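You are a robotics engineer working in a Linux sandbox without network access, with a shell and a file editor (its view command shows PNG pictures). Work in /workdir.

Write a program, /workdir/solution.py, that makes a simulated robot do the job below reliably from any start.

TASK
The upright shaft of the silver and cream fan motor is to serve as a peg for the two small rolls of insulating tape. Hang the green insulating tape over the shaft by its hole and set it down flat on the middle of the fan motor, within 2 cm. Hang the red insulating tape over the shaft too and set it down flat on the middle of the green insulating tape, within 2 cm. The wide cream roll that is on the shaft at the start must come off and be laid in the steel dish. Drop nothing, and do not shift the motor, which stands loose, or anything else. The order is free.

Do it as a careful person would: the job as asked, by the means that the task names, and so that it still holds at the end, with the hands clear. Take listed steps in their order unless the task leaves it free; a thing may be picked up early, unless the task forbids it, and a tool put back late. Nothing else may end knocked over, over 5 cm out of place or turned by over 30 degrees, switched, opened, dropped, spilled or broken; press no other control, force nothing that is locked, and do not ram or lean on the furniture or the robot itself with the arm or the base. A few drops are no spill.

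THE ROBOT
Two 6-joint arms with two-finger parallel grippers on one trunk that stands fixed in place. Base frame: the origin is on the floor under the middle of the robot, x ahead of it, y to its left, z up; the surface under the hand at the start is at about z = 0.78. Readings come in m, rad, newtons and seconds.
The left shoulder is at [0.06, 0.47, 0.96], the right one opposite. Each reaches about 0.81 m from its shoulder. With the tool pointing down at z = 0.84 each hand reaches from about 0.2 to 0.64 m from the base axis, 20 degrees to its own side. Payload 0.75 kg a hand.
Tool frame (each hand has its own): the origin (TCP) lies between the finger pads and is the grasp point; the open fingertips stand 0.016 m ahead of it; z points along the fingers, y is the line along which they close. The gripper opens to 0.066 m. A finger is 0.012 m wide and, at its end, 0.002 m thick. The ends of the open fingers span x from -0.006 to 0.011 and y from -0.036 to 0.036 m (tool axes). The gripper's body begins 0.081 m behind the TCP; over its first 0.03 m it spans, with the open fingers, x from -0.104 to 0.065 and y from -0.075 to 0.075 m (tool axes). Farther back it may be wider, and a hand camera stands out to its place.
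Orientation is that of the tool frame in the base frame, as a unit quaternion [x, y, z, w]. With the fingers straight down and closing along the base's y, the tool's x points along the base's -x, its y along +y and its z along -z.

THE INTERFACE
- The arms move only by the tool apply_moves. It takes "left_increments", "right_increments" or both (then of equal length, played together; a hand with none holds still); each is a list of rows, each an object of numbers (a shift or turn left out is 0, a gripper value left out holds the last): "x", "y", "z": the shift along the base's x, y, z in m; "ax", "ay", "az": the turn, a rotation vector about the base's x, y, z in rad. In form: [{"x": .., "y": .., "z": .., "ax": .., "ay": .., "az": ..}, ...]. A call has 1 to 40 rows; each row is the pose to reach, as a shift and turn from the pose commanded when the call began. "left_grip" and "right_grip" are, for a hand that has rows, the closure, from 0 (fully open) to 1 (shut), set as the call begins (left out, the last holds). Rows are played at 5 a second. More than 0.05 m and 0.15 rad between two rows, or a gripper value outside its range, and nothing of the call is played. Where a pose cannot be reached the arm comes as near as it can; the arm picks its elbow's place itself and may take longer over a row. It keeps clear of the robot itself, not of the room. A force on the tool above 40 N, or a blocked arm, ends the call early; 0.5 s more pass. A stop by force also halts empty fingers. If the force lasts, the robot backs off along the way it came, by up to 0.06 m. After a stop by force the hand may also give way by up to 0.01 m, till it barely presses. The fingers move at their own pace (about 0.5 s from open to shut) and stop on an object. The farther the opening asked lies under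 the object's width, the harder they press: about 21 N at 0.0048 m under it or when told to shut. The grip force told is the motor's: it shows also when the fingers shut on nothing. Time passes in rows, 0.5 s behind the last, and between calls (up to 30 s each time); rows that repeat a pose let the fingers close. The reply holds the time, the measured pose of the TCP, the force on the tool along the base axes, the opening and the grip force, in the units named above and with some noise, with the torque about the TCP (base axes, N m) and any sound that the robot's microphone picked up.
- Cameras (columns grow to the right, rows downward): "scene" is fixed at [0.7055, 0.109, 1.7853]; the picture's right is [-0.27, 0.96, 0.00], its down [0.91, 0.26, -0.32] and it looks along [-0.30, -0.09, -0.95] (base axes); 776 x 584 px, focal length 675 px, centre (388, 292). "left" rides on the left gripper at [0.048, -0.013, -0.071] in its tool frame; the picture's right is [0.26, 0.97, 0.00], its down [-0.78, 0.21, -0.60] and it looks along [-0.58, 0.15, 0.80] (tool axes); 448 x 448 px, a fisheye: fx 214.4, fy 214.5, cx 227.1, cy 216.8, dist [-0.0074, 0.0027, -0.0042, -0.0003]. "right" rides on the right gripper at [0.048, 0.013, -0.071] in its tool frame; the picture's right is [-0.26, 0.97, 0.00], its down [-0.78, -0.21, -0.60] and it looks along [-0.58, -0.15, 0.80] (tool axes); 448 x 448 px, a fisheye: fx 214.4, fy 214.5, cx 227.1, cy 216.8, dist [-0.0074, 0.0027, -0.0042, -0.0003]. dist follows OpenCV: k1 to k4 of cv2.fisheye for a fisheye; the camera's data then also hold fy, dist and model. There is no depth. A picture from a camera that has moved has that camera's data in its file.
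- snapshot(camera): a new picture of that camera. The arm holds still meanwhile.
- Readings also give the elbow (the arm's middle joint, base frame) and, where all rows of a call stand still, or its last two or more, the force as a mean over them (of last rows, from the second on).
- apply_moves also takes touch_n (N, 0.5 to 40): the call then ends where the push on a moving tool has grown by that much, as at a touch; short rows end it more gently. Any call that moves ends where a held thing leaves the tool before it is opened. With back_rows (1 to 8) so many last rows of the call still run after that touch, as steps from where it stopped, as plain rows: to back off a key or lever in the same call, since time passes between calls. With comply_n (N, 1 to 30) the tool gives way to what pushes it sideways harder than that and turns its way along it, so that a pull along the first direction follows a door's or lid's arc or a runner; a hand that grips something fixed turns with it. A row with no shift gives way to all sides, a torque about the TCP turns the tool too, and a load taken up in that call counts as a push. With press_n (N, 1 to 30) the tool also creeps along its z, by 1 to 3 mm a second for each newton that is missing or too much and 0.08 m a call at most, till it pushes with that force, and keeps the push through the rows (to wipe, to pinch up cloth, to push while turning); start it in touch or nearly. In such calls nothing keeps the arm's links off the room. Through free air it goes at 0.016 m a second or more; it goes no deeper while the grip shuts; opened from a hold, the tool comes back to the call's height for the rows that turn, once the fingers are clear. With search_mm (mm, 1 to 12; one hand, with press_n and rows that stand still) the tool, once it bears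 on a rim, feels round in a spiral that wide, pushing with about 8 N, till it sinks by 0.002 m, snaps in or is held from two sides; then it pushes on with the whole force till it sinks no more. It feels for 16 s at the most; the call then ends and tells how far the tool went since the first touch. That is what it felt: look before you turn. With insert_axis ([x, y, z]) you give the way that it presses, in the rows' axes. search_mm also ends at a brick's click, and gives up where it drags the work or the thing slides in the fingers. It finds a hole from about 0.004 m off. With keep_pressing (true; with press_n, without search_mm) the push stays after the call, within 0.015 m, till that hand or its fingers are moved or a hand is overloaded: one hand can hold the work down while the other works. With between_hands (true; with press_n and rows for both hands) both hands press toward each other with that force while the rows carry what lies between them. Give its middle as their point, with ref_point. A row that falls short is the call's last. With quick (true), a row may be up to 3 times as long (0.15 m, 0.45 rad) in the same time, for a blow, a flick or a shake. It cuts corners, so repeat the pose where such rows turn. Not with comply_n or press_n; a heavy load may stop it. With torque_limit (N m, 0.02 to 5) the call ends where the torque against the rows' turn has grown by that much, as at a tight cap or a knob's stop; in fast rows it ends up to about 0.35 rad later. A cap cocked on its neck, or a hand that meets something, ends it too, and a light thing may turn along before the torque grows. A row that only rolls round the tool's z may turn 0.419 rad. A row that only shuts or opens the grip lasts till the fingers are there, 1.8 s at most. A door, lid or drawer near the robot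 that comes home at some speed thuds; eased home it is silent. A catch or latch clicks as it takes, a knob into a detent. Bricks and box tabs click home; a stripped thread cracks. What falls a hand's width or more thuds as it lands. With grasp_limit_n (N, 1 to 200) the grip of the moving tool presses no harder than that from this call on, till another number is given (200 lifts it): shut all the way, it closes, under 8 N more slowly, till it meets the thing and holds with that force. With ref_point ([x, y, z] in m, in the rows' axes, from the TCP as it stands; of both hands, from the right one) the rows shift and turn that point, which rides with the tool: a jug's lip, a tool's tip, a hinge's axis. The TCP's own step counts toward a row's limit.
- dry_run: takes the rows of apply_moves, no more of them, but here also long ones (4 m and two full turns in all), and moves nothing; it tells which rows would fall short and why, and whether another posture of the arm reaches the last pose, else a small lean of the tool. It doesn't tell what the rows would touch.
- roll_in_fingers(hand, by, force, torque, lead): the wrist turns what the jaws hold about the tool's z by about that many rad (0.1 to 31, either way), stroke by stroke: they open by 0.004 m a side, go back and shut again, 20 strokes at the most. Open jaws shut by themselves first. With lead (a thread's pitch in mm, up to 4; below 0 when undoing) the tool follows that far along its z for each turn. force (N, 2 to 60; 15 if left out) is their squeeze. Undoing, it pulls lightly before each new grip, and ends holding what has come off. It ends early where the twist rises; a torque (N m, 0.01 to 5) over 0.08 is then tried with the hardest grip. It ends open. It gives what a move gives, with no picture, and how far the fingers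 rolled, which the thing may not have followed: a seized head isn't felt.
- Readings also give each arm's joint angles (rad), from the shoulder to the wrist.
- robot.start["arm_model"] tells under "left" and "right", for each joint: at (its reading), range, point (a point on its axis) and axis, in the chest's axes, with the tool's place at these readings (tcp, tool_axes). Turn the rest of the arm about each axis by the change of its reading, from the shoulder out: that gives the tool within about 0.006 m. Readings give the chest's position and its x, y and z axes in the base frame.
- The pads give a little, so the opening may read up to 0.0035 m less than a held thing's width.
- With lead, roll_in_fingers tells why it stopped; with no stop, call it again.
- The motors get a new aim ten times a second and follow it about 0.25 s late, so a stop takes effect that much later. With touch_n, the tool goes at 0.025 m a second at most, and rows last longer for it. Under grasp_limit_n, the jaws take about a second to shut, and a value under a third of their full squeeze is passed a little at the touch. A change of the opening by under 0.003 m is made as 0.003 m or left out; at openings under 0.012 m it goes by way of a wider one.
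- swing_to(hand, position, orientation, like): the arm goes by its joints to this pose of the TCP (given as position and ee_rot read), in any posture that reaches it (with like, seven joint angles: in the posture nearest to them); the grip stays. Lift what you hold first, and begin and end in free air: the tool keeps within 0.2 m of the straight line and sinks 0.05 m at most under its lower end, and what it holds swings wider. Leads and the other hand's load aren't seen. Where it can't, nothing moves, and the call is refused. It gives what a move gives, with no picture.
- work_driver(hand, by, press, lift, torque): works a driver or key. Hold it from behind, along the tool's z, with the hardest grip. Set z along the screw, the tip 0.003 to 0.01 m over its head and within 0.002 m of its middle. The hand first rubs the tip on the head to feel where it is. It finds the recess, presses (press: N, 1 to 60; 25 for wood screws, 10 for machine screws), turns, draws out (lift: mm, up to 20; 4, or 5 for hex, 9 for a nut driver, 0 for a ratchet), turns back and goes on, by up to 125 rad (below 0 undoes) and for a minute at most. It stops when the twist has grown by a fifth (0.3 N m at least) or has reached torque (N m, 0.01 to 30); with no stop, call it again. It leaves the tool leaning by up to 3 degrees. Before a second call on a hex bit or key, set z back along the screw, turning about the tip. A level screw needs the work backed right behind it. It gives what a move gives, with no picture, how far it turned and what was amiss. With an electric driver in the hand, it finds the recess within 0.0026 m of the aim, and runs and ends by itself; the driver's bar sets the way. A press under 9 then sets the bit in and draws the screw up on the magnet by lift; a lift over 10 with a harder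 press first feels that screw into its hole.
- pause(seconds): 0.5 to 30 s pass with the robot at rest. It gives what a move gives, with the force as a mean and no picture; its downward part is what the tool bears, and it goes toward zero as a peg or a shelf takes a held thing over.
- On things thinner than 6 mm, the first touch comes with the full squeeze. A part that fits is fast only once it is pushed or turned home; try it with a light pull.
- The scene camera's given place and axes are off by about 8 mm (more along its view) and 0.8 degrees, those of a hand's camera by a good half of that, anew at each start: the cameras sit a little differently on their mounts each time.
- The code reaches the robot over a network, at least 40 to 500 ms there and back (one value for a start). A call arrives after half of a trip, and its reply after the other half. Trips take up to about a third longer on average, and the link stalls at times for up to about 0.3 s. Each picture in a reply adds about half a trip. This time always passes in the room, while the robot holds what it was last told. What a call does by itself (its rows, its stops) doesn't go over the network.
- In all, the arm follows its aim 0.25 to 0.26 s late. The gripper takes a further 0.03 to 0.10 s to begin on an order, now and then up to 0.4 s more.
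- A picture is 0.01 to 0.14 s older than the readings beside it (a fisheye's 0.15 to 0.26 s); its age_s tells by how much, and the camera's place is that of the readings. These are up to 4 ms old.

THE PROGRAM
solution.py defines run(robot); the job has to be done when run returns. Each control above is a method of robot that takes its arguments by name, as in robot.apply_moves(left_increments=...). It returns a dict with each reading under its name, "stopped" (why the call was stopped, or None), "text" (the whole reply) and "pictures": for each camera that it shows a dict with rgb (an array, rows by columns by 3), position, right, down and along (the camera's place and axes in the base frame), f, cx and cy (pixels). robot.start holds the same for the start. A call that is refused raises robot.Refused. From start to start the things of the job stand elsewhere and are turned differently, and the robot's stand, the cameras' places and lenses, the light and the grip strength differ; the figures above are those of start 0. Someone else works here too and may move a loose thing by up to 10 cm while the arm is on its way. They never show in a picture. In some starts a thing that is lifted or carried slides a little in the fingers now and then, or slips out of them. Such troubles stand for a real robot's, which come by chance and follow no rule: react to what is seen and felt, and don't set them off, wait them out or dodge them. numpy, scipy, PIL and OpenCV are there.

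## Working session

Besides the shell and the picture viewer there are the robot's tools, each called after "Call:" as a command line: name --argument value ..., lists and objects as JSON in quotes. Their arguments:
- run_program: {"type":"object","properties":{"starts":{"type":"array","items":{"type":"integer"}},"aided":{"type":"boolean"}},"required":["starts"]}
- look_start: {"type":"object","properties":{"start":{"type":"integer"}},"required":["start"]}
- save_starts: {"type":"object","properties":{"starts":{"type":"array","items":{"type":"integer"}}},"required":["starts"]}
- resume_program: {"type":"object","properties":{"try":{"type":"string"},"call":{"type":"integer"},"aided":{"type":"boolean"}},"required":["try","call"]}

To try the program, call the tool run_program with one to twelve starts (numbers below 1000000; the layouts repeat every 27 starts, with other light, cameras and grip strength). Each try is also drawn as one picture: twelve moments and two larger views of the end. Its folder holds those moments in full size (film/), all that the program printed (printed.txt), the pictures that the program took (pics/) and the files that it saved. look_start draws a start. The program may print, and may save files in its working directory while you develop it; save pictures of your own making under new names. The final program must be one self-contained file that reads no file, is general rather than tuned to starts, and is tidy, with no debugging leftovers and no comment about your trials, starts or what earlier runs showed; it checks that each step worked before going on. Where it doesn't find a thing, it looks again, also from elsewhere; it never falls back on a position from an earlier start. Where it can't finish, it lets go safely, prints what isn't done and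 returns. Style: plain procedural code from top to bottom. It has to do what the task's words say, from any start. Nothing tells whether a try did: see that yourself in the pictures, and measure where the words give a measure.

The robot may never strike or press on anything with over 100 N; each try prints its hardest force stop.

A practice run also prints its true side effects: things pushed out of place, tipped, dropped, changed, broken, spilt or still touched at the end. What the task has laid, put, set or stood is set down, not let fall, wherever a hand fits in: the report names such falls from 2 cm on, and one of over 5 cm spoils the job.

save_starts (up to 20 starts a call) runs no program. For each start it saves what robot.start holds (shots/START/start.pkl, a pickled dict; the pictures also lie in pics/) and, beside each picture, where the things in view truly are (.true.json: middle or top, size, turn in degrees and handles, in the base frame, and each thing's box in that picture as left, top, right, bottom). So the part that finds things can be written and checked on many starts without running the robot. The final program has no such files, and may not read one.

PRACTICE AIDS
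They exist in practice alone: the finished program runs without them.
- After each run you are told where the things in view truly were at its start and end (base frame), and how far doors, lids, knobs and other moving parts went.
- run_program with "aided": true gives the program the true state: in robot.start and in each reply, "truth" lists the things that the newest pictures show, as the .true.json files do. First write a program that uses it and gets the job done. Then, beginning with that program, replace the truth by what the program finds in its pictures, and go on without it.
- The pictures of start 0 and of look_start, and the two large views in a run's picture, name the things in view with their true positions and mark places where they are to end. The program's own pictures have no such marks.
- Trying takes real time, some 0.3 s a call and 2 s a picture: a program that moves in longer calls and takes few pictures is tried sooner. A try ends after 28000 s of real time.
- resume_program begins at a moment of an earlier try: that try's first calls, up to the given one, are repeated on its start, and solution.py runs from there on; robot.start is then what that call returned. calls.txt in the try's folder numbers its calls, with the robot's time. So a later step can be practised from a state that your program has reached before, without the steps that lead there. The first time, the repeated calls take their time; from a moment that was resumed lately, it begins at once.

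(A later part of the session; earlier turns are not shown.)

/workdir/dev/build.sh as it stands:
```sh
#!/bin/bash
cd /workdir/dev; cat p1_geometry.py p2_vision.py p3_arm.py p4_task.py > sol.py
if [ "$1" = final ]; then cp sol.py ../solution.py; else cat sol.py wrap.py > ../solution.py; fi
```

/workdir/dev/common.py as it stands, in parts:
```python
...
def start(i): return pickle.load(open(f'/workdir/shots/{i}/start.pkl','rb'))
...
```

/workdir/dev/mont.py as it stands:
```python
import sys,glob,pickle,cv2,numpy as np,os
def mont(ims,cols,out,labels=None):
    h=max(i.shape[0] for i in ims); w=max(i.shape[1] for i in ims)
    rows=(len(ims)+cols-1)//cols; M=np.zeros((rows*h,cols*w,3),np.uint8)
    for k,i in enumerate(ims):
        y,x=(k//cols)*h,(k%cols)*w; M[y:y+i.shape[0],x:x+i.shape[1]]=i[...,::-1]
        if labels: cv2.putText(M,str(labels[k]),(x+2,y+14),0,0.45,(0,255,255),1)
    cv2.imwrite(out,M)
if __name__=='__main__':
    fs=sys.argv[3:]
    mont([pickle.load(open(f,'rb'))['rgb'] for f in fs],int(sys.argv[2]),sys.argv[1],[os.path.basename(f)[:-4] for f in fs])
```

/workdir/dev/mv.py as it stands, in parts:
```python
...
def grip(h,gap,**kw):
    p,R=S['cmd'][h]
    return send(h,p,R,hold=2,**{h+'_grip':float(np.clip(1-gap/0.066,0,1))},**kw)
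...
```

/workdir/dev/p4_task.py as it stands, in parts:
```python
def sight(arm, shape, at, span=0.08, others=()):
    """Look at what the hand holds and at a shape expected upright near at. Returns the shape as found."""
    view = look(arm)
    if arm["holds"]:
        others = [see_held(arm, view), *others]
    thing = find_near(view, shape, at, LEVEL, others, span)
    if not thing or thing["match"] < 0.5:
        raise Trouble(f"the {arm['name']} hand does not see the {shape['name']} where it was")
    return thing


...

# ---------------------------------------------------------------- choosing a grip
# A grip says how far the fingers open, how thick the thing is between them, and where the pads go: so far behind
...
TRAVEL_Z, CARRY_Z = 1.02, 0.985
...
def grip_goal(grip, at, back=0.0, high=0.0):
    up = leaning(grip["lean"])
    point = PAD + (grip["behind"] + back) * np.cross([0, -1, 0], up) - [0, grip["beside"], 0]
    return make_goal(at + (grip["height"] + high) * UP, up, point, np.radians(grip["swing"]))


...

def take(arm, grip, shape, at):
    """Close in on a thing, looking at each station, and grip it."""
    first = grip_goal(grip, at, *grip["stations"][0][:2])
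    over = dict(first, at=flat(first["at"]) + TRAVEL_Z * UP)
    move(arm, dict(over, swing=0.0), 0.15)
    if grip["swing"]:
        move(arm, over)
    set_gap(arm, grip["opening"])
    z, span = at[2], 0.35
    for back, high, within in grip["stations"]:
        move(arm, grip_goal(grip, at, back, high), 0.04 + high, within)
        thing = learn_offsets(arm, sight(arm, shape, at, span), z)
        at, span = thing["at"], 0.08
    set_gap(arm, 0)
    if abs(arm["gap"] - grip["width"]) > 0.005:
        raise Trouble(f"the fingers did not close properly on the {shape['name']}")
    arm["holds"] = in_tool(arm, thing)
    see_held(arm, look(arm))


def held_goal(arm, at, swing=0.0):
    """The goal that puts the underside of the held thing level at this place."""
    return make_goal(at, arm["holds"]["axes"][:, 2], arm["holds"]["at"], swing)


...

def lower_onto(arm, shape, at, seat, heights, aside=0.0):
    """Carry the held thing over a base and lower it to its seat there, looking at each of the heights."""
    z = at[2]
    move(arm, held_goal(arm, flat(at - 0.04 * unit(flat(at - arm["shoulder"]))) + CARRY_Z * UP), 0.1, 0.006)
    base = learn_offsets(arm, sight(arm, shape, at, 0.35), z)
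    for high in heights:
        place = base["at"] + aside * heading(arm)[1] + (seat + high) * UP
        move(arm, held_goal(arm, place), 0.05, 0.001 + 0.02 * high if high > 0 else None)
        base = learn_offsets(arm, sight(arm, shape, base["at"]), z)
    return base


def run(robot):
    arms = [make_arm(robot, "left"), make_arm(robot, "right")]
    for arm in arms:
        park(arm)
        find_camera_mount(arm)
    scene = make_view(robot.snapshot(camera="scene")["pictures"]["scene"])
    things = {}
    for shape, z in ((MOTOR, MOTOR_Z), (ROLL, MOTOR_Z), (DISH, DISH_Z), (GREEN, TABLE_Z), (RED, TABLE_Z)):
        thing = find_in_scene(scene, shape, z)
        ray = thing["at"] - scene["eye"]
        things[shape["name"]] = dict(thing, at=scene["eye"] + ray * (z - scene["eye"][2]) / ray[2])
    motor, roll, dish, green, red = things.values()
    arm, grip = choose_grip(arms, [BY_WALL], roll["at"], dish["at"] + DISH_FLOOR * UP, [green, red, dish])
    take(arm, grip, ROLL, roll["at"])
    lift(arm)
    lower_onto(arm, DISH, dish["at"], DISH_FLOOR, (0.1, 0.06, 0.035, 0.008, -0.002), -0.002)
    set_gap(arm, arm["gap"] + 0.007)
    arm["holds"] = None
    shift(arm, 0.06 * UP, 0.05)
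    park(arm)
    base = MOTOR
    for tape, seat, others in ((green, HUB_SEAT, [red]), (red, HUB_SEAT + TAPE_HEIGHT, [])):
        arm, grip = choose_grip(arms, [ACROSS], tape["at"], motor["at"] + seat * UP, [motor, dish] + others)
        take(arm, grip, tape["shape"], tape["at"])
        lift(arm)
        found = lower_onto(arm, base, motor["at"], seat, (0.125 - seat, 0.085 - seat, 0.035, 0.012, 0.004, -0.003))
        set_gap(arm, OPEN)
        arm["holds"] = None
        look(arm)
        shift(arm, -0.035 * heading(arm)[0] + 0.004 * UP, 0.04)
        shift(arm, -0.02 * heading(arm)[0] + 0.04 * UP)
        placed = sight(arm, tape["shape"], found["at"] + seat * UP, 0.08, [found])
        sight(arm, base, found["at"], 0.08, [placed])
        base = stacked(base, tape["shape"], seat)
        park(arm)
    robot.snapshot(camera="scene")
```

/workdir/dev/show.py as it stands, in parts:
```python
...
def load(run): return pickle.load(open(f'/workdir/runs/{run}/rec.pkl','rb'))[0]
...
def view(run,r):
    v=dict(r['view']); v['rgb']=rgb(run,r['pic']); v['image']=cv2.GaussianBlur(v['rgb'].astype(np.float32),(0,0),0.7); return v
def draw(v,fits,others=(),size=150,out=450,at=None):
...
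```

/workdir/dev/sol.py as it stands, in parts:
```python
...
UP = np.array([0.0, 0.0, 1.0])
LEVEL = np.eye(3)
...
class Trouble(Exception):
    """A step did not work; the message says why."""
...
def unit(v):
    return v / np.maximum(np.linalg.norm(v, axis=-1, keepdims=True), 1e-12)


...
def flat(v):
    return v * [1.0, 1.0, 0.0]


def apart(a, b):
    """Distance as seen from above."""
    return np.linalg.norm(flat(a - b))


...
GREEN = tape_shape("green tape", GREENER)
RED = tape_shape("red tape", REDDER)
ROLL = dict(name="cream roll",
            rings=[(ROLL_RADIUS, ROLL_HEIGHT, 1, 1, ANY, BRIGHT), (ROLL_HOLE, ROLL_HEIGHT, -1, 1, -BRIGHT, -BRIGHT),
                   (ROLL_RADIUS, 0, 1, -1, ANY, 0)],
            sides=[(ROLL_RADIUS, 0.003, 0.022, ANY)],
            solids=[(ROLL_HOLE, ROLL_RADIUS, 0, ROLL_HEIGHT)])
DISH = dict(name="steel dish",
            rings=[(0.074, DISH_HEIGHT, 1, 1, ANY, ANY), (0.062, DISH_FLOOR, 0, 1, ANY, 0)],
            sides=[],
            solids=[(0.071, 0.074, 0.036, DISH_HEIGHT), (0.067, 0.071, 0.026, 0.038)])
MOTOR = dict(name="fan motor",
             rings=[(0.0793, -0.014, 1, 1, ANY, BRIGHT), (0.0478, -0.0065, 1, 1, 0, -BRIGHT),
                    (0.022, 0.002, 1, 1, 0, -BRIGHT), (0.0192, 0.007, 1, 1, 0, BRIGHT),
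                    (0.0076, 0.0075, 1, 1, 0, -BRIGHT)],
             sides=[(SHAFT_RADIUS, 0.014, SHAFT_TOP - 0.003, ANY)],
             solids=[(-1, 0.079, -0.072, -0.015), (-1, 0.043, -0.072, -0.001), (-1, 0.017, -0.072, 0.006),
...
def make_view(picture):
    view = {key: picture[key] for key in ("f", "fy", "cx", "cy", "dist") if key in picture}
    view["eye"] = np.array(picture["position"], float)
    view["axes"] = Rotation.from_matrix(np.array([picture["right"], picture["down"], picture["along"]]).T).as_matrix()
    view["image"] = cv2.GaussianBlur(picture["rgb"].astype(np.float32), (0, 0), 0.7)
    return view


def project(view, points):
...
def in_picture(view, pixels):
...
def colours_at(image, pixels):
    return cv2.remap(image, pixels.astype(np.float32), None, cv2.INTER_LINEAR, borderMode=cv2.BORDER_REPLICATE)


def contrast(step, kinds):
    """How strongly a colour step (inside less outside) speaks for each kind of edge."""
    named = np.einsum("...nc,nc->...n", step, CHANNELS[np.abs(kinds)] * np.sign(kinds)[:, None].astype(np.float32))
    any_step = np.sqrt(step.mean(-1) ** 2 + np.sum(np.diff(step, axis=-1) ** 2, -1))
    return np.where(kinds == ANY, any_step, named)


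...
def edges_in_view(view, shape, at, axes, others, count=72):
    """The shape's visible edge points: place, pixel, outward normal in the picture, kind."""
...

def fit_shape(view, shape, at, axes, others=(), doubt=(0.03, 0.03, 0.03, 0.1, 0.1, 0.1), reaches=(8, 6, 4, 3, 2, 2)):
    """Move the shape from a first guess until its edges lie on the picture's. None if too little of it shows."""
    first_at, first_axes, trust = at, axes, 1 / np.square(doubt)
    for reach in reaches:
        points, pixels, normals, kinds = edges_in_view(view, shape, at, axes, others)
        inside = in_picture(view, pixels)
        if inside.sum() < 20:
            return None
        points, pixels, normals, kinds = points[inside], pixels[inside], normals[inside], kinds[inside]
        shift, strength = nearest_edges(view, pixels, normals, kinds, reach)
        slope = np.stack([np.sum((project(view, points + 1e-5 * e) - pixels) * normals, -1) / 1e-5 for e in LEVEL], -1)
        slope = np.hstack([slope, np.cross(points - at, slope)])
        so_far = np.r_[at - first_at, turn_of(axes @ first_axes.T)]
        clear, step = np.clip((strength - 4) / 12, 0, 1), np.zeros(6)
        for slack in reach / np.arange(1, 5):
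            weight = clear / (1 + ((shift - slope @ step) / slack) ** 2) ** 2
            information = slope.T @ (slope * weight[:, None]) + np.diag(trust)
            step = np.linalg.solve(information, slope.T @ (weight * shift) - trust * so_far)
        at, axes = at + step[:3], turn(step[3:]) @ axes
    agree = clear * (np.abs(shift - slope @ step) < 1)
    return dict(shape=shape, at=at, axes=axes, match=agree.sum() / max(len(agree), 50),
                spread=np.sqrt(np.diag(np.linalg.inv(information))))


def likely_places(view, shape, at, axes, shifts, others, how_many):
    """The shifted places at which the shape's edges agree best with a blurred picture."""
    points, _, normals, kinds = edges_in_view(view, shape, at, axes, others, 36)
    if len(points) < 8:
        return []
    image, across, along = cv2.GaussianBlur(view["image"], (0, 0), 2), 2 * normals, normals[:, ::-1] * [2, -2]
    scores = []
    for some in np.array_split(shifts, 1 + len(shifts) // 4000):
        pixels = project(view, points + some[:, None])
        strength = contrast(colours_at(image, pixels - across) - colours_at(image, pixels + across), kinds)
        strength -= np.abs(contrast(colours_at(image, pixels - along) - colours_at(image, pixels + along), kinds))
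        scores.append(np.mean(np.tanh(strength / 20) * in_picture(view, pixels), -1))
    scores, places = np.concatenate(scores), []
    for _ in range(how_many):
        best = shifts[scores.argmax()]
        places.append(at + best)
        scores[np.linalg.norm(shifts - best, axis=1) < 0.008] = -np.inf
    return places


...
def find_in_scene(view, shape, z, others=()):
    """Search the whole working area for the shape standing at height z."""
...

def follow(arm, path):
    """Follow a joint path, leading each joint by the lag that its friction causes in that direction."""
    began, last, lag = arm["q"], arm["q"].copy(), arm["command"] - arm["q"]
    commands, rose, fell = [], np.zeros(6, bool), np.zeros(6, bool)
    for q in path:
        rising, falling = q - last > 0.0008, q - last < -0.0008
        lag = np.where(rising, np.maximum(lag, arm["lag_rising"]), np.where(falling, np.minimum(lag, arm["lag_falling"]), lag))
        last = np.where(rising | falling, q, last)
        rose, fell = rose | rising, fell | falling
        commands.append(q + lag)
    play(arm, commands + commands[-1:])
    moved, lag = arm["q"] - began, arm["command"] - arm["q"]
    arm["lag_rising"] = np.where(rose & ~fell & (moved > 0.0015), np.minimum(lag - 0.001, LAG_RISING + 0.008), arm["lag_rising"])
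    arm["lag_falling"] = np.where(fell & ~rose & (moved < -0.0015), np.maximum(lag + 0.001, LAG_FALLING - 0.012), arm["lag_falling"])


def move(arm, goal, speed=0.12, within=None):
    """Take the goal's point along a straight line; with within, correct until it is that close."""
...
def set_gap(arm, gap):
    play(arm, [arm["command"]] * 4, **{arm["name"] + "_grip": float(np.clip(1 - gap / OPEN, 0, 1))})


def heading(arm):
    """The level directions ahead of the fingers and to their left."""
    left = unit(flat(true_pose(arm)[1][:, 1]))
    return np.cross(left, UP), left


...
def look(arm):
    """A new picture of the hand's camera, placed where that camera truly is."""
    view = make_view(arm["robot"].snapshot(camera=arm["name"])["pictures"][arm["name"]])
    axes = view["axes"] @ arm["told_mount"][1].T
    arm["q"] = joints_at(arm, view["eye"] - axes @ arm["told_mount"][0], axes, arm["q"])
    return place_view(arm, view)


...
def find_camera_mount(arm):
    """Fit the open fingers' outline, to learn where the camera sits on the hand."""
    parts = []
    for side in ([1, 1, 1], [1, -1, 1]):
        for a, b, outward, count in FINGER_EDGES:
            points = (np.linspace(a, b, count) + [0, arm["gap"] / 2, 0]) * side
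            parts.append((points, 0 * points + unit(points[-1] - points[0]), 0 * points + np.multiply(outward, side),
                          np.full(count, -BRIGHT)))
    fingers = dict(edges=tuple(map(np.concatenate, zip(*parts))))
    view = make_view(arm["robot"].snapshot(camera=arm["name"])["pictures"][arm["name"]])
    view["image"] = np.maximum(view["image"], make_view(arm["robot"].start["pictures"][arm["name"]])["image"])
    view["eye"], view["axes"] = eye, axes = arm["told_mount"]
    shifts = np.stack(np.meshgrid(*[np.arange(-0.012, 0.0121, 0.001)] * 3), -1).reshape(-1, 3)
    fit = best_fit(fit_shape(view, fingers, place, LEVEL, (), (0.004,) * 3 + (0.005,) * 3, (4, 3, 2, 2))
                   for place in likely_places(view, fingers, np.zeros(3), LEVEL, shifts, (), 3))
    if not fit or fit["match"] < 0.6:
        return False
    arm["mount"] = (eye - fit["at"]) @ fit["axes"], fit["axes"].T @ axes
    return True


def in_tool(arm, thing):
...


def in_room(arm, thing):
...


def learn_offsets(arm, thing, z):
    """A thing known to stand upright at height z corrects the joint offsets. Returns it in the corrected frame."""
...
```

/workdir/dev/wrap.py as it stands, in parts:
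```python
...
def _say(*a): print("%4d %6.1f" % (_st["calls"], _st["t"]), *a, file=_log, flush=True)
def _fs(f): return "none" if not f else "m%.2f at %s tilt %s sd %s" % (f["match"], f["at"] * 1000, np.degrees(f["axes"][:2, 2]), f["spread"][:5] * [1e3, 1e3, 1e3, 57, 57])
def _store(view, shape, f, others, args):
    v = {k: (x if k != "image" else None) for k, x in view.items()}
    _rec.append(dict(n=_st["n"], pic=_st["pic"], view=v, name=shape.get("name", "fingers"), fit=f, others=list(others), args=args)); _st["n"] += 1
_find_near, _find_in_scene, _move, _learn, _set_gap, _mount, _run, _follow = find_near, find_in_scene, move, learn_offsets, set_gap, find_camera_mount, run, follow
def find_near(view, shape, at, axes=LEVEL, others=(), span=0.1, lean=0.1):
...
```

Call:
run_program --starts '[0]' --aided true

```text
start 0: the program ran to its end; ended at 26 s after 9 calls; force stops 0; side effects: none; picture: runs/007_start0/film.png
truly, at the start (base frame, m): masking tape middle [0.45, 0.05, 0.864], turned -90.0 degrees; screw dish top [0.621, 0.303, 0.796], turned 114.0 degrees; insulating tape middle [0.425, -0.264, 0.789], turned -132.0 degrees; ceiling fan motor middle [0.45, 0.05, 0.821], turned -90.0 degrees; insulating tape middle [0.5, -0.122, 0.789], turned -178.0 degrees; fan motor shaft middle [0.45, 0.05, 0.911], turned to -0.0 degrees (shut 0.0, open 360.0); steel parts dish middle [0.621, 0.303, 0.803], turned 114.0 degrees
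truly, at the end (base frame, m): masking tape middle [0.45, 0.05, 0.864], turned -90.0 degrees; screw dish top [0.621, 0.303, 0.796], turned 114.0 degrees; insulating tape middle [0.425, -0.264, 0.789], turned -132.0 degrees; ceiling fan motor middle [0.45, 0.05, 0.821], turned -90.0 degrees; insulating tape middle [0.5, -0.122, 0.789], turned -178.0 degrees; iron soleplate middle [0.813, 0.065, 0.815], turned 147.0 degrees; steel parts dish middle [0.621, 0.303, 0.803], turned 114.0 degrees; iron heel cover middle [0.842, 0.157, 0.813], turned -112.0 degrees; test socket switch middle [0.623, -0.723, 0.834], turned to -9.0 degrees (shut -9.0, open 9.0); black rag middle [0.776, -0.225, 0.799], its own corners [[0.762, -0.06, 0.785], [0.686, -0.375, 0.785], [0.806, -0.374, 0.785], [0.879, -0.082, 0.809]], 56% lying open; red steam seal middle [0.833, 0.262, 0.809], turned -90.0 degrees; yellow mains tester middle [0.911, 0.159, 0.812], turned 171.0 degrees; router supply switch middle [0.623, -0.785, 0.834], turned to -9.0 degrees (shut -9.0, open 9.0)
truly, parts that move: fan motor shaft turns from 0 (shut) to 360 (open) degrees: -0 at the start, -0 to -0 on the way, -0 at the end; test socket switch turns from -9 (shut) to 9 (open) degrees: -9 at the start, -9 to -9 on the way, -9 at the end; router supply switch turns from -9 (shut) to 9 (open) degrees: -9 at the start, -9 to -9 on the way, -9 at the end; steel terminal screw turns from 0 (shut) to 1080 (open) degrees: 0 at the start, 0 to 0 on the way, 0 at the end; brass terminal screw turns from 0 (shut) to 1080 (open) degrees: 360 at the start, 360 to 360 on the way, 360 at the end
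EXC "solution.py", line 566, in sight
    raise Trouble(f"the {arm['name']} hand does not see the {shape['name']} where it was")
<run_path>.Trouble: the left hand does not see the cream roll where it was
```

```bash
cd /workdir; cat runs/007_start0/log.txt; python dev/show.py 007_start0 /tmp/a.png 3 0 1 5
```

```text
   2    2.7   truth [('masking', (0.45, 0.05, 0.864), 0), ('insulat', (0.425, -0.264, 0.789), 0), ('ceiling', (0.45, 0.05, 0.821), 0), ('insulat', (0.5, -0.122, 0.789), 0), ('steel p', (0.621, 0.303, 0.803), 0)]
   2    2.7 mount True [-2.7  0.7 -0.8] [ 0.  -0.1 -0. ]
   4    6.7 mount True [-4.1 -5.5  2.1] [ 0.1  0.1 -0. ]
   5    6.7   #0 scene fan motor m0.79 at [462.2  54.4 857.2] tilt [ 0.5 -0.1] sd [0.9 0.3 3.7 0.3 0.7]
   5    6.7   #1 scene cream roll m0.81 at [464.1  54.7 861.5] tilt [0.  0.4] sd [0.8 0.4 2.6 0.9 0.8]
   5    6.7   #2 scene steel dish m0.79 at [637.1 305.  803.7] tilt [ 0.2 -1. ] sd [0.5 0.7 2.4 0.6 0.8]
   5    6.7   #3 scene green tape m0.82 at [ 435.9 -262.2  781.1] tilt [0.2 0.4] sd [1.5 2.1 5.2 0.9 0.9]
   5    6.7   #4 scene red tape m0.81 at [ 509.9 -122.1  770.1] tilt [-0.2 -0.1] sd [1.2 1.4 5.4 1.  1. ]
   5    6.7 GRIP left {'lean': 36, 'swing': 0, 'beside': 0.049} cpu 0.2
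   6   22.2 move l [ 461.6   54.2 1020. ] miss [-0.6  1.5 -2.5] [ 0.3 -0.6] n 1 q [0.72, 0.69, 0.76, -0.0, 1.07, -0.01]
   7   23.9 gap 0.036 -> 0.036
   8   25.1 move l [461.6  54.2 992. ] miss [ 0.1  0.6 -1. ] [ 0.4 -0.1] n 1 q [0.72, 0.68, 0.87, 0.0, 0.97, -0.0]
   9   25.1   #5 find cream roll m0.32 at [459.3  22.8 821.1] tilt [-6.7 -0.4] sd [ 3.3  8.7 16.9  5.3  2.5] d [ -2.3 -31.4 -30.9] tool [150.8 -73.7 111. ]
   9   25.1 Traceback (most recent call last):
  File "solution.py", line 808, in run
    try: _run(_Robot(robot))
         ~~~~^^^^^^^^^^^^^^^
  File "solution.py", line 728, in run
    take(arm, grip, ROLL, roll["at"])
    ~~~~^^^^^^^^^^^^^^^^^^^^^^^^^^^^^
  File "solution.py", line 679, in take
    thing = learn_offsets(arm, sight(arm, shape, at, span), z)
                               ~~~~~^^^^^^^^^^^^^^^^^^^^^^
  File "solution.py", line 566, in sight
    raise Trouble(f"the {arm['name']} hand does not see the {shape['name']} where it was")
<run_path>.Trouble: the left hand does not see the cream roll where it was

   9   25.1 cpu 13.500345343
```

View /tmp/a.png

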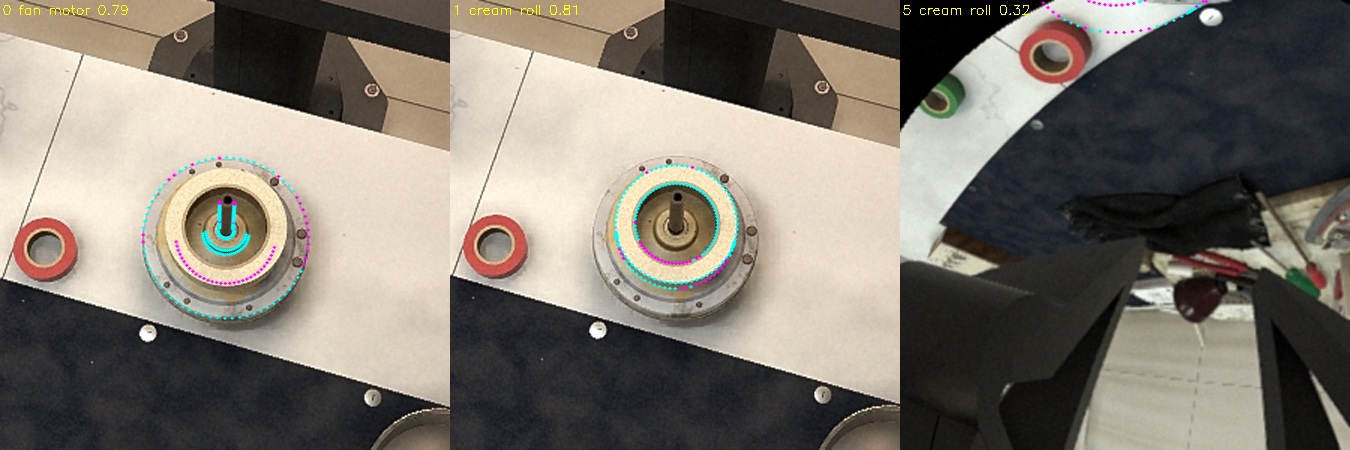

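```bash
cd /workdir/dev; sed -i 's/np.cross(\[0, -1, 0\], up)/np.cross([0, 1, 0], up)/' p4_task.py; ./build.sh; python /tmp/t.py
```

```text
0 [0.45 0.05] [('l', 36, 0, 143), ([0.425, -0.264], ('r', 40, 0, 30)), ([0.5, -0.122], ('r', 40, 0, 19))] 0.9
1 [0.45 0.05] [('l', 36, 0, 143), ([0.309, -0.15], ('r', 40, 70, 19)), ([0.504, -0.106], ('r', 40, 0, 34))] 1.3
2 [0.45 0.05] [('l', 36, 0, 117), ([0.312, -0.182], ('r', 40, 70, 14)), ([0.498, -0.158], ('r', 40, 0, 42))] 0.9
3 [0.45 0.05] [('l', 36, 0, 143), ([0.368, -0.218], ('r', 40, 35, 18)), ([0.471, -0.124], ('r', 36, 0, 16))] 1.1
4 [0.4  0.05] [('l', 36, 0, 97), ([0.365, -0.246], ('r', 36, 35, 15)), ([0.453, -0.088], ('r', 36, 0, 18))] 1.0
5 [0.5  0.05] [('l', 36, 0, 147), ([0.426, -0.237], ('r', 44, 0, 23)), ([0.543, -0.088], ('r', 48, 0, 18))] 1.1
6 [0.45 0.1 ] [('l', 36, 0, 136), ([0.328, -0.064], ('r', 48, 50, 22)), ([0.495, -0.043], ('r', 48, 0, 30))] 1.4
7 [0.45 0.1 ] [('l', 36, 0, 136), ([0.347, -0.116], ('r', 44, 35, 12)), ([0.497, -0.082], ('r', 48, 0, 13))] 1.3
8 [0.45 0.05] [('l', 36, 0, 96), ([0.375, -0.136], ('r', 40, 0, 12)), ([0.485, -0.079], ('r', 40, 35, 19))] 1.0
9 [0.45 0.05] [('l', 36, 0, 143), ([0.341, -0.175], ('r', 40, 50, 15)), ([0.505, -0.095], ('r', 40, 0, 23))] 1.1
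10 [0.45 0.  ] [('l', 36, 0, 119), ([0.384, -0.31], ('r', 32, 0, 12)), ([0.486, -0.134], ('r', 40, 0, 12))] 1.5
11 [0.45 0.05] [('l', 36, 0, 143), ([0.375, -0.148], ('r', 36, 0, 15)), ([0.489, -0.091], ('r', 36, 0, 15))] 0.9
12 [0.4  0.05] [('l', 36, 0, 97), ([0.265, -0.228], 'NONE'), ([0.422, -0.159], ('r', 36, 0, 25))] 2.5
13 [0.45 0.1 ] [('l', 36, 0, 104), ([0.326, -0.185], ('r', 48, 70, 21)), ([0.503, -0.067], ('r', 48, 0, 37))] 1.5
14 [0.4 0. ] [('l', 36, 0, 100), ([0.328, -0.287], ('r', 36, 90, 31)), ([0.445, -0.18], ('r', 36, 0, 17))] 1.5
15 [0.5  0.05] [('l', 36, 0, 87), ([0.382, -0.186], ('r', 48, 35, 30)), ([0.556, -0.123], ('r', 48, 0, 16))] 1.2
16 [0.5  0.05] [('l', 36, 0, 128), ([0.373, -0.159], ('r', 48, 35, 26)), ([0.547, -0.127], ('r', 48, 0, 21))] 1.2
17 [0.45 0.  ] [('l', 36, 0, 146), ([0.388, -0.159], ('r', 36, 0, 27)), ([0.496, -0.14], ('r', 36, 0, 14))] 1.2
18 [0.45 0.1 ] [('l', 36, 0, 130), ([0.385, -0.147], ('r', 48, 35, 39)), ([0.491, -0.079], ('r', 44, 35, 16))] 1.6
19 [0.45 0.  ] [('l', 36, 0, 144), ([0.395, -0.232], ('r', 36, 0, 25)), ([0.489, -0.147], ('r', 36, 0, 14))] 0.8
20 [0.5 0.1] [('l', 36, 0, 147), ([0.445, -0.117], ('r', 52, 0, 41)), ([0.535, -0.061], ('r', 48, 70, 13))] 1.7
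21 [0.45 0.1 ] [('l', 36, 0, 136), ([0.383, -0.186], ('r', 48, 35, 31)), ([0.488, -0.051], ('r', 44, 35, 14))] 1.1
22 [0.45 0.1 ] [('l', 36, 0, 136), ([0.362, -0.125], ('r', 48, 35, 22)), ([0.472, -0.103], ('r', 48, 35, 13))] 1.0
23 [0.5 0. ] [('l', 36, 0, 125), ([0.399, -0.232], ('r', 36, 0, 28)), ([0.529, -0.206], ('r', 36, 0, 16))] 0.9
24 [0.4  0.05] [('l', 36, 0, 97), ([0.377, -0.273], ('r', 36, 35, 23)), ([0.423, -0.163], ('r', 36, 0, 16))] 0.7
25 [0.5 0.1] [('l', 36, 0, 133), ([0.441, -0.127], ('r', 52, 0, 36)), ([0.542, -0.047], ('r', 52, 50, 12))] 1.1
26 [0.5  0.05] [('l', 36, 0, 157), ([0.388, -0.161], ('r', 48, 35, 39)), ([0.551, -0.099], ('r', 44, 0, 14))] 0.9
```

Call:
run_program --starts '[0]' --aided true

```text
start 0: the program ran to its end; ended at 50 s after 24 calls; force stops 0; side effects: masking tape is still touched; picture: runs/008_start0/film.png
truly, at the start (base frame, m): masking tape middle [0.45, 0.05, 0.864], turned -90.0 degrees; screw dish top [0.621, 0.303, 0.796], turned 114.0 degrees; insulating tape middle [0.425, -0.264, 0.789], turned -132.0 degrees; ceiling fan motor middle [0.45, 0.05, 0.821], turned -90.0 degrees; insulating tape middle [0.5, -0.122, 0.789], turned -178.0 degrees; fan motor shaft middle [0.45, 0.05, 0.911], turned to -0.0 degrees (shut 0.0, open 360.0); steel parts dish middle [0.621, 0.303, 0.803], turned 114.0 degrees
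truly, at the end (base frame, m): masking tape middle [0.57, 0.317, 0.994], turned -67.0 degrees; screw dish top [0.621, 0.303, 0.796], turned 114.0 degrees; insulating tape middle [0.425, -0.264, 0.789], turned -132.0 degrees; ceiling fan motor middle [0.45, 0.05, 0.821], turned -90.0 degrees; insulating tape middle [0.5, -0.122, 0.789], turned -178.0 degrees; steel parts dish middle [0.621, 0.303, 0.803], turned 114.0 degrees; fan motor shaft middle [0.45, 0.05, 0.911], turned to -0.0 degrees (shut 0.0, open 360.0); iron heel cover middle [0.842, 0.157, 0.813], turned -112.0 degrees; test socket switch middle [0.623, -0.723, 0.834], turned to -9.0 degrees (shut -9.0, open 9.0); large fibre router front antenna middle [0.914, 0.571, 0.838], turned to 4.4 degrees (shut 4.0, open 95.0); router supply switch middle [0.623, -0.785, 0.834], turned to -9.0 degrees (shut -9.0, open 9.0); yellow mains tester middle [0.911, 0.159, 0.812], turned 171.0 degrees; iron soleplate middle [0.813, 0.065, 0.815], turned 147.0 degrees
truly, parts that move: fan motor shaft turns from 0 (shut) to 360 (open) degrees: -0 at the start, -0 to -0 on the way, -0 at the end; test socket switch turns from -9 (shut) to 9 (open) degrees: -9 at the start, -9 to -9 on the way, -9 at the end; router supply switch turns from -9 (shut) to 9 (open) degrees: -9 at the start, -9 to -9 on the way, -9 at the end; bit case lid turns from 0 (shut) to 165 (open) degrees: -0 at the start, -0 to -0 on the way, -0 at the end; large fibre router front antenna turns from 4 (shut) to 95 (open) degrees: 4.4 at the start, 4.4 to 4.4 on the way, 4.4 at the end
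EXC "solution.py", line 566, in sight
    raise Trouble(f"the {arm['name']} hand does not see the {shape['name']} where it was")
<run_path>.Trouble: the left hand does not see the steel dish where it was
```

```bash
cd /workdir; tail -n +9 runs/008_start0/log.txt | head -40 | cut -c1-200; python dev/show.py 008_start0 /tmp/a.png 3 11 12 13
```

```text
   5    6.8 GRIP left {'lean': 36, 'swing': 0, 'beside': 0.049} cpu 0.2
   6   21.5 move l [ 461.6   54.1 1020. ] miss [ 0.4  1.  -1.8] [ 0.  -0.5] n 1 q [0.72, 0.1, 1.69, -0.01, 0.73, 0.0]
   7   23.4 gap 0.036 -> 0.036
   8   24.5 move l [461.6  54.1 992. ] miss [-0.3  0.5  1.9] [-0.1 -0. ] n 1 q [0.72, 0.11, 1.75, -0.0, 0.64, 0.0]
   9   24.5   #5 find cream roll m0.84 at [445.3  69.8 833.6] tilt [ 5.4 -1.8] sd [0.3 0.4 0.5 0.7 0.5] d [-16.2  15.6 -18.4] tool [ 54.6 -48.  168.3]
   9   24.5      offsets [-0.1 -0.1 -1.  -1.5 -3.8 -0.9] -> [472.   57.8 853.3] [ 0.4 -0.1]
  10   29.4 move l [472.   57.8 938.3] miss [ 0.8  0.9 -0.3] [0.2 0.4] n 1 q [0.7, 0.33, 1.66, 0.04, 0.61, 0.01]
  11   29.4   #6 find cream roll m0.90 at [472.6  56.2 853.9] tilt [ 0.6 -0.4] sd [0.2 0.2 0.2 0.2 0.3] d [ 0.6 -1.6  0.5] tool [ 26.8 -50.2  94.1]
  11   29.4      offsets [ 0.2  0.8 -1.6 -1.5 -4.6 -1.1] -> [474.7  50.3 852.1] [ 0.1 -0.1]
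  12   32.1 move l [474.7  50.3 897.1] miss [-0.5 -0.1 -0.8] [-0.  0.] n 1 q [0.71, 0.46, 1.59, 0.03, 0.56, 0.01]
  13   32.1   #7 find cream roll m0.92 at [474.4  49.8 852.7] tilt [ 0.2 -0.2] sd [0.1 0.2 0.1 0.2 0.2] d [-0.3 -0.5  0.6] tool [ 20.8 -48.9  49.7]
  13   32.1      offsets [ 0.3  1.1 -2.  -1.5 -4.7 -1.1] -> [475.1  47.4 852.1] [ 0.1 -0.1]
  14   34.9 move l [475.1  47.4 872.1] miss [ 0.1 -0.1  0. ] [-0.1  0.3] n 1 q [0.7, 0.51, 1.59, 0.04, 0.51, 0.01]
  15   34.9   #8 find cream roll m0.88 at [475.   47.3 851.8] tilt [ 0.1 -0.2] sd [0.1 0.2 0.1 0.2 0.1] d [-0.1 -0.1 -0.3] tool [ 11.4 -48.5  27.6]
  15   34.9      offsets [ 0.4  1.2 -2.2 -1.5 -4.8 -1.1] -> [475.1  46.1 852. ] [ 0.  -0.1]
  16   37.5 gap 0 -> 0.0172
  17   37.5   truth [('masking', (0.451, 0.054, 0.865), 3)]
  17   37.5   #9 find cream roll m0.86 at [475.7  49.8 852.3] tilt [0.8 2.4] sd [0.1 0.1 0.1 0.2 0.5] d [ 0.7  4.5 -0.3] tool [ 14.2 -46.9  25.6]
  19   41.2 move l [475.7  49.8 892.3] miss [-0.1  0.3  0.7] [ 0.1 -0. ] n 2 q [0.71, 0.47, 1.5, 0.02, 0.66, -0.05]
  20   41.2   truth [('masking', (0.451, 0.053, 0.905), 3)]
  20   41.2   #10 find cream roll m0.76 at [474.4  50.  893. ] tilt [ 2.7 -1.9] sd [0.2 0.1 0.1 0.6 0.4] d [-1.1  0.9 -0.6] tool [ 15.7 -47.1  25.3]
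  21   44.4 move l [475.7  49.8 985. ] miss [-0.2  1.  -1.7] [-0.1 -0. ] n 1 q [0.71, 0.36, 1.39, 0.02, 0.82, -0.06]
  22   44.4   truth [('masking', (0.451, 0.053, 0.995), 0)]
  22   44.4   #11 find cream roll m0.82 at [475.5  50.  983.8] tilt [-0.1 -0.1] sd [0.1 0.1 0.1 0.2 0.2] d [-0.1  0.  -0.1] tool [ 15.7 -47.1  25.3]
  23   49.2 move l [597.1 320.  985. ] miss [-0.9 -2.8 -0.7] [0.2 0.1] n 1 q [0.19, 0.25, 1.54, 0.03, 0.78, -0.07]
  24   49.2   truth [('masking', (0.57, 0.317, 0.994), 0)]
  24   49.2   #12 find cream roll m0.74 at [596.4 316.6 984.6] tilt [0.3 0. ] sd [0.2 0.1 0.1 0.2 0.2] d [-0.1 -0.  -0.1] tool [ 15.8 -47.1  25.3]
  24   49.2   #13 find steel dish m0.46 at [692.1 288.9 868.6] tilt [0.1 3.8] sd [6.3 5.2 3.9 2.6 3.9] d [ 56.5 -20.4  86.6] tool [  9.7 -55.1 177.9]
  24   49.2 Traceback (most recent call last):
  File "solution.py", line 808, in run
    try: _run(_Robot(robot))
         ~~~~^^^^^^^^^^^^^^^
  File "solution.py", line 730, in run
    lower_onto(arm, DISH, dish["at"], DISH_FLOOR, (0.1, 0.06, 0.035, 0.008, -0.002), -0.002)
    ~~~~~~~~~~^^^^^^^^^^^^^^^^^^^^^^^^^^^^^^^^^^^^^^^^^^^^^^^^^^^^^^^^^^^^^^^^^^^^^^^^^^^^^^
  File "solution.py", line 707, in lower_onto
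    base = learn_offsets(arm, sight(arm, shape, at, 0.35), z)
                              ~~~~~^^^^^^^^^^^^^^^^^^^^^^
  File "solution.py", line 566, in sight
    raise Trouble(f"the {arm['name']} hand does not see the {shape['name']} where it was")
```

View /tmp/a.png

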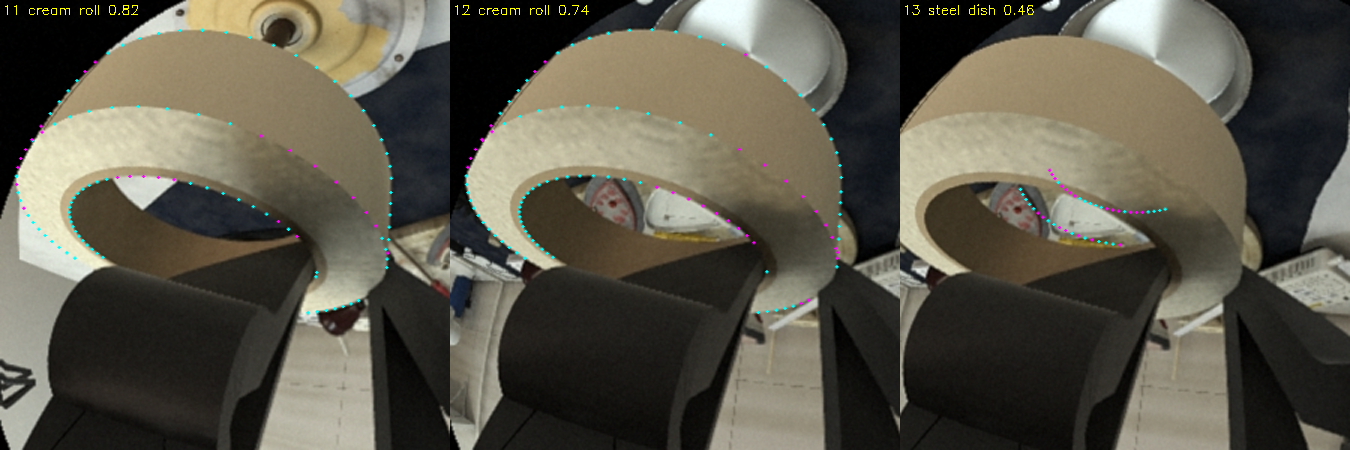

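```bash
cd /workdir/dev; python - <<'E'
s=open('p2_vision.py').read()
a=s.index('def likely_places')
s=s[:a]+'''def grid(*ranges):
    return np.stack(np.meshgrid(*ranges), -1).reshape(-1, len(ranges))


def rough_scores(view, shape, at, axes, shifts, others):
    """How well the shape's edges agree with the blurred picture at each of the shifted places."""
    points, _, normals, kinds = edges_in_view(view, shape, at, axes, others, 36)
    if len(points) < 8:
        return np.zeros(len(shifts))
    pixels = project(view, points + shifts[:, None])
    across, along = (contrast(colours_at(view["blurred"], pixels - way) - colours_at(view["blurred"], pixels + way), kinds)
                     for way in (2 * normals, normals[:, ::-1] * [2, -2]))
    return np.sum(np.tanh((across - np.abs(along)) / 20) * in_picture(view, pixels), -1) / np.sqrt(len(points))


def find(view, shape, at, axes=LEVEL, others=(), reach=0.008, rise=0.004, lean=0.1):
    """Find the shape within reach of at, and within rise above or below it. None if it is not there."""
    distance = np.linalg.norm(at - view["eye"])
    count = int(np.ceil(reach / (0.1 * distance)))
    half = reach / count
    within = np.arange(-half, half, 2.5 * distance / view["f"])
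    shifts = grid(within, within, np.linspace(-rise, rise, 7 if rise else 1))
    tiles = at + grid(*[np.linspace(half - reach, reach - half, count)] * 2, [0])
    scores = np.concatenate([rough_scores(view, shape, tile, axes, shifts, others) for tile in tiles])
    places = (tiles[:, None] + shifts).reshape(-1, 3)
    pixels, guesses = project(view, places), [at]
    for _ in range(3 + count):
        guesses.append(places[scores.argmax()])
        scores[np.linalg.norm(pixels - pixels[scores.argmax()], axis=1) < 6] = -np.inf
    doubt = (0.03, 0.03, 0.01 + rise, lean, lean, lean)
    fits = [fit_shape(view, shape, guess, axes, others, doubt) for guess in guesses]
    fits = [fit for fit in fits if fit and fit["match"] > 0.5 and abs(fit["at"][2] - at[2]) < rise + 0.1 * distance]
    return max(fits, key=lambda fit: fit["match"], default=None)

'''
s=s.replace('''    view["image"] = cv2.GaussianBlur(picture["rgb"].astype(np.float32), (0, 0), 0.7)
''','''    view["image"] = cv2.GaussianBlur(picture["rgb"].astype(np.float32), (0, 0), 0.7)
    view["blurred"] = cv2.GaussianBlur(view["image"], (0, 0), 2)
''')
s=s.replace('''def fit_shape(view, shape, at, axes, others=(), doubt=(0.03, 0.03, 0.03, 0.1, 0.1, 0.1), reaches=(8, 6, 4, 3, 2, 2)):''','''def fit_shape(view, shape, at, axes, others, doubt):''')
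s=s.replace('''    for reach in reaches:
''','''    for reach in (6, 4, 3, 2, 2):
''')
open('p2_vision.py','w').write(s)

s=open('p3_arm.py').read()
a=s.index('    view = make_view(arm["robot"].snapshot(camera=arm["name"])["pictures"][arm["name"]])\n    view["image"] = np.max'); b=s.index('    arm["mount"] = (eye')
s=s[:a]+'''    picture = arm["robot"].snapshot(camera=arm["name"])["pictures"][arm["name"]]
    view = make_view(dict(picture, rgb=np.maximum(picture["rgb"], arm["robot"].start["pictures"][arm["name"]]["rgb"])))
    view["eye"], view["axes"] = eye, axes = arm["told_mount"]
    shifts = grid(*[np.arange(-0.012, 0.0121, 0.001)] * 3)
    guess = shifts[rough_scores(view, fingers, np.zeros(3), LEVEL, shifts, ()).argmax()]
    fit = fit_shape(view, fingers, guess, LEVEL, (), (0.004,) * 3 + (0.005,) * 3)
    if not fit or fit["match"] < 0.6:
        return False
'''+s[b:]
open('p3_arm.py','w').write(s)

s=open('p4_task.py').read()
a=s.index('def sight'); b=s.index('# ---------------------------------------------------------------- choosing')
s=s[:a]+'''def sight(arm, shape, at, reach=0.008, others=()):
    """Look at what the hand holds, and for a shape that rests near at. Returns the shape as found, or None."""
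    view = look(arm)
    if arm["holds"]:
        others = [see_held(arm, view), *others]
    rise = 0.035 if arm["last_look"] is None else reach / 4 + 0.002
    return find(view, shape, at, LEVEL, others, reach, rise)


def see_held(arm, view):
    guess = in_room(arm, arm["holds"])
    thing = find(view, guess["shape"], guess["at"], guess["axes"], rise=0.008, lean=0.2)
    if not thing:
        raise Trouble(f"the {guess['shape']['name']} is not seen in the fingers")
    arm["holds"] = in_tool(arm, thing)
    return thing


def search(arm, shape, at, goals):
    """Look for a shape from one goal after the other, until it is found."""
    for goal in goals:
        move(arm, goal, 0.1, 0.006)
        thing = sight(arm, shape, at, 0.08)
        if thing:
            return learn_offsets(arm, thing, at[2])
    raise Trouble(f"the {arm['name']} hand does not find the {shape['name']}")


def track(arm, thing, z):
    """Look again at a thing that has been found before."""
    again = sight(arm, thing["shape"], thing["at"])
    if not again:
        raise Trouble(f"the {thing['shape']['name']} is no longer where it was")
    return learn_offsets(arm, again, z)


'''+s[b:]
a=s.index('def take'); b=s.index('    set_gap(arm, 0)')
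s=s[:a]+'''def take(arm, grip, shape, at):
    """Close in on a thing, looking at each station, and grip it."""
    first = grip_goal(grip, at, *grip["stations"][0][:2])
    over = dict(first, at=flat(first["at"]) + TRAVEL_Z * UP)
    move(arm, dict(over, swing=0.0), 0.15)
    if grip["swing"]:
        move(arm, over)
    set_gap(arm, grip["opening"])
    thing = search(arm, shape, at, [first, grip_goal(grip, at, 0.13, TRAVEL_Z - at[2])])
    for back, high, within in grip["stations"][1:]:
        move(arm, grip_goal(grip, thing["at"], back, high), 0.04 + high, within)
        thing = track(arm, thing, at[2])
'''+s[b:]
a=s.index('def lower_onto'); b=s.index('def run')
s=s[:a]+'''def lower_onto(arm, shape, at, seat, views, heights, aside=0.0):
    """Carry the held thing over a base and lower it to its seat there, looking at each of the heights."""
    ahead = unit(flat(at - arm["shoulder"]))
    base = search(arm, shape, at, [held_goal(arm, flat(at) - back * ahead + left * np.cross(UP, ahead) + CARRY_Z * UP)
                                   for back, left in views])
    for high in heights:
        place = base["at"] + aside * heading(arm)[1] + (seat + high) * UP
        if apart(place, in_room(arm, arm["holds"])["at"]) > 0.01:
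            move(arm, held_goal(arm, flat(place) + CARRY_Z * UP), 0.08, 0.004)
        move(arm, held_goal(arm, place), 0.05, 0.001 + 0.02 * high if high > 0 else None)
        base = track(arm, base, at[2])
    return base


'''+s[b:]
s=s.replace('thing = find_in_scene(scene, shape, z)','thing = find(scene, shape, np.array([0.45, 0, z]), reach=0.45, rise=0, lean=0.02)')
s=s.replace('DISH_FLOOR, (0.1,','DISH_FLOOR, [(0.08, -0.08), (0.02, -0.05)], (0.1,')
s=s.replace('seat, (0.125 - seat','seat, [(0.04, 0), (0.09, -0.06)], (0.125 - seat')
s=s.replace('found["at"] + seat * UP, 0.08, [found]','found["at"] + seat * UP, 0.015, [found]').replace('found["at"], 0.08, [placed]','found["at"], 0.008, [placed]')
open('p4_task.py','w').write(s)

s=open('wrap.py').read()
a=s.index('_find_near, _find_in'); b=s.index('def follow')
s=s[:a]+'''_find, _move, _learn, _set_gap, _mount, _run, _follow = find, move, learn_offsets, set_gap, find_camera_mount, run, follow
def find(view, shape, at, axes=LEVEL, others=(), *a, **k):
    f = _find(view, shape, at, axes, others, *a, **k)
    _say("  #%d find" % _st["n"], shape["name"], _fs(f), "d", "" if not f else (f["at"] - at) * 1000, "tool", "" if not f or "tool" not in view else (f["at"] - view["tool"][0]) @ view["tool"][1] * 1000)
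    _store(view, shape, f, others, (at, axes, a, k)); return f
'''+s[b:]
s=s.replace('k != "image"','k not in ("image", "blurred")')
open('wrap.py','w').write(s)
s=open('show.py').read()
s=s.replace("(0,0),0.7); return v","(0,0),0.7); v['blurred']=cv2.GaussianBlur(v['image'],(0,0),2); return v")
open('show.py','w').write(s)
E
./build.sh; cat > /tmp/t3.py <<'E'
import sys,time; sys.path.insert(0,'/workdir/dev')
import show
from sol import *
np.set_printoptions(precision=1,suppress=True,linewidth=200)
R=show.load('008_start0')
for i in (0,1,2,3,4,5,6,9,13):
    r=R[i]; v=show.view('008_start0',r); sh={s['name']:s for s in (MOTOR,ROLL,DISH,GREEN,RED)}[r['name']]; t=time.time()
    if i<5: f=find(v,sh,np.array([.45,0,r['args'][0]]),reach=.45,rise=0,lean=.02)
    else: f=find(v,sh,r['args'][0],r['args'][1],r['others'],*((0.08,0.035) if i in(5,13) else ()))
    print(i,r['name'],f and (f['at']*1000,round(f['match'],2)),r['fit']['at']*1000,'%.1f'%(time.time()-t))
E
python /tmp/t3.py
```

```text
0 fan motor (array([462.2,  54.4, 857.3]), np.float32(0.79)) [462.2  54.4 857.3] 5.5
1 cream roll (array([464.2,  54.7, 861.8]), np.float32(0.81)) [464.1  54.7 861.5] 3.4
2 steel dish (array([637.1, 305. , 803.7]), np.float32(0.79)) [637.1 305.  803.7] 2.1
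3 green tape (array([ 435.9, -262.2,  781.1]), np.float32(0.82)) [ 435.9 -262.2  781.1] 2.9
4 red tape (array([ 509.9, -122.1,  770.2]), np.float32(0.81)) [ 509.9 -122.1  770.1] 2.8
5 cream roll (array([445.3,  69.8, 833.6]), np.float32(0.84)) [445.3  69.8 833.6] 1.8
6 cream roll (array([472.6,  56.2, 853.9]), np.float32(0.9)) [472.6  56.2 853.9] 0.3
9 cream roll (array([475.7,  49.8, 852.3]), np.float32(0.86)) [475.7  49.8 852.3] 0.3
13 steel dish None [692.1 288.9 868.6] 0.9
```

Call:
run_program --starts '[0]' --aided true

```text
start 0: the program ran to its end; ended at 66 s after 31 calls; force stops 0; side effects: masking tape is still touched; masking tape does not stay where it was left; picture: runs/009_start0/film.png
truly, at the start (base frame, m): masking tape middle [0.45, 0.05, 0.864], turned -90.0 degrees; screw dish top [0.621, 0.303, 0.796], turned 114.0 degrees; insulating tape middle [0.425, -0.264, 0.789], turned -132.0 degrees; ceiling fan motor middle [0.45, 0.05, 0.821], turned -90.0 degrees; insulating tape middle [0.5, -0.122, 0.789], turned -178.0 degrees; fan motor shaft middle [0.45, 0.05, 0.911], turned to -0.0 degrees (shut 0.0, open 360.0); steel parts dish middle [0.621, 0.303, 0.803], turned 114.0 degrees
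truly, at the end (base frame, m): masking tape middle [0.619, 0.301, 0.908], turned -67.0 degrees; screw dish top [0.621, 0.303, 0.796], turned 114.0 degrees; insulating tape middle [0.425, -0.264, 0.789], turned -132.0 degrees; ceiling fan motor middle [0.45, 0.05, 0.821], turned -90.0 degrees; insulating tape middle [0.5, -0.122, 0.789], turned -178.0 degrees; steel parts dish middle [0.621, 0.303, 0.803], turned 114.0 degrees; iron heel cover middle [0.842, 0.157, 0.813], turned -112.0 degrees; fan motor shaft middle [0.45, 0.05, 0.911], turned to 0.0 degrees (shut 0.0, open 360.0); large fibre router front antenna middle [0.914, 0.571, 0.838], turned to 4.4 degrees (shut 4.0, open 95.0); iron soleplate middle [0.813, 0.065, 0.815], turned 147.0 degrees; large fibre router middle [0.985, 0.496, 0.831], turned -40.0 degrees; iron heat skirt middle [0.982, 0.166, 0.941], turned 57.0 degrees; test socket switch middle [0.623, -0.723, 0.834], turned to -9.0 degrees (shut -9.0, open 9.0); power adapter box middle [0.98, 0.502, 0.797], turned -40.0 degrees; braided iron cord middle [0.997, 0.156, 0.825]; steam iron housing middle [1.001, 0.134, 0.867], turned 66.0 degrees
truly, parts that move: fan motor shaft turns from 0 (shut) to 360 (open) degrees: -0 at the start, -0 to -0 on the way, 0 at the end; test socket switch turns from -9 (shut) to 9 (open) degrees: -9 at the start, -9 to -9 on the way, -9 at the end; router supply switch turns from -9 (shut) to 9 (open) degrees: -9 at the start, -9 to -9 on the way, -9 at the end; bit case lid turns from 0 (shut) to 165 (open) degrees: -0 at the start, -0 to -0 on the way, -0 at the end; large fibre router front antenna turns from 4 (shut) to 95 (open) degrees: 4.4 at the start, 4.4 to 4.4 on the way, 4.4 at the end
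EXC ck(arm, base, at[2])
  File "solution.py", line 582, in track
    raise Trouble(f"the {thing['shape']['name']} is no longer where it was")
<run_path>.Trouble: the steel dish is no longer where it was
```

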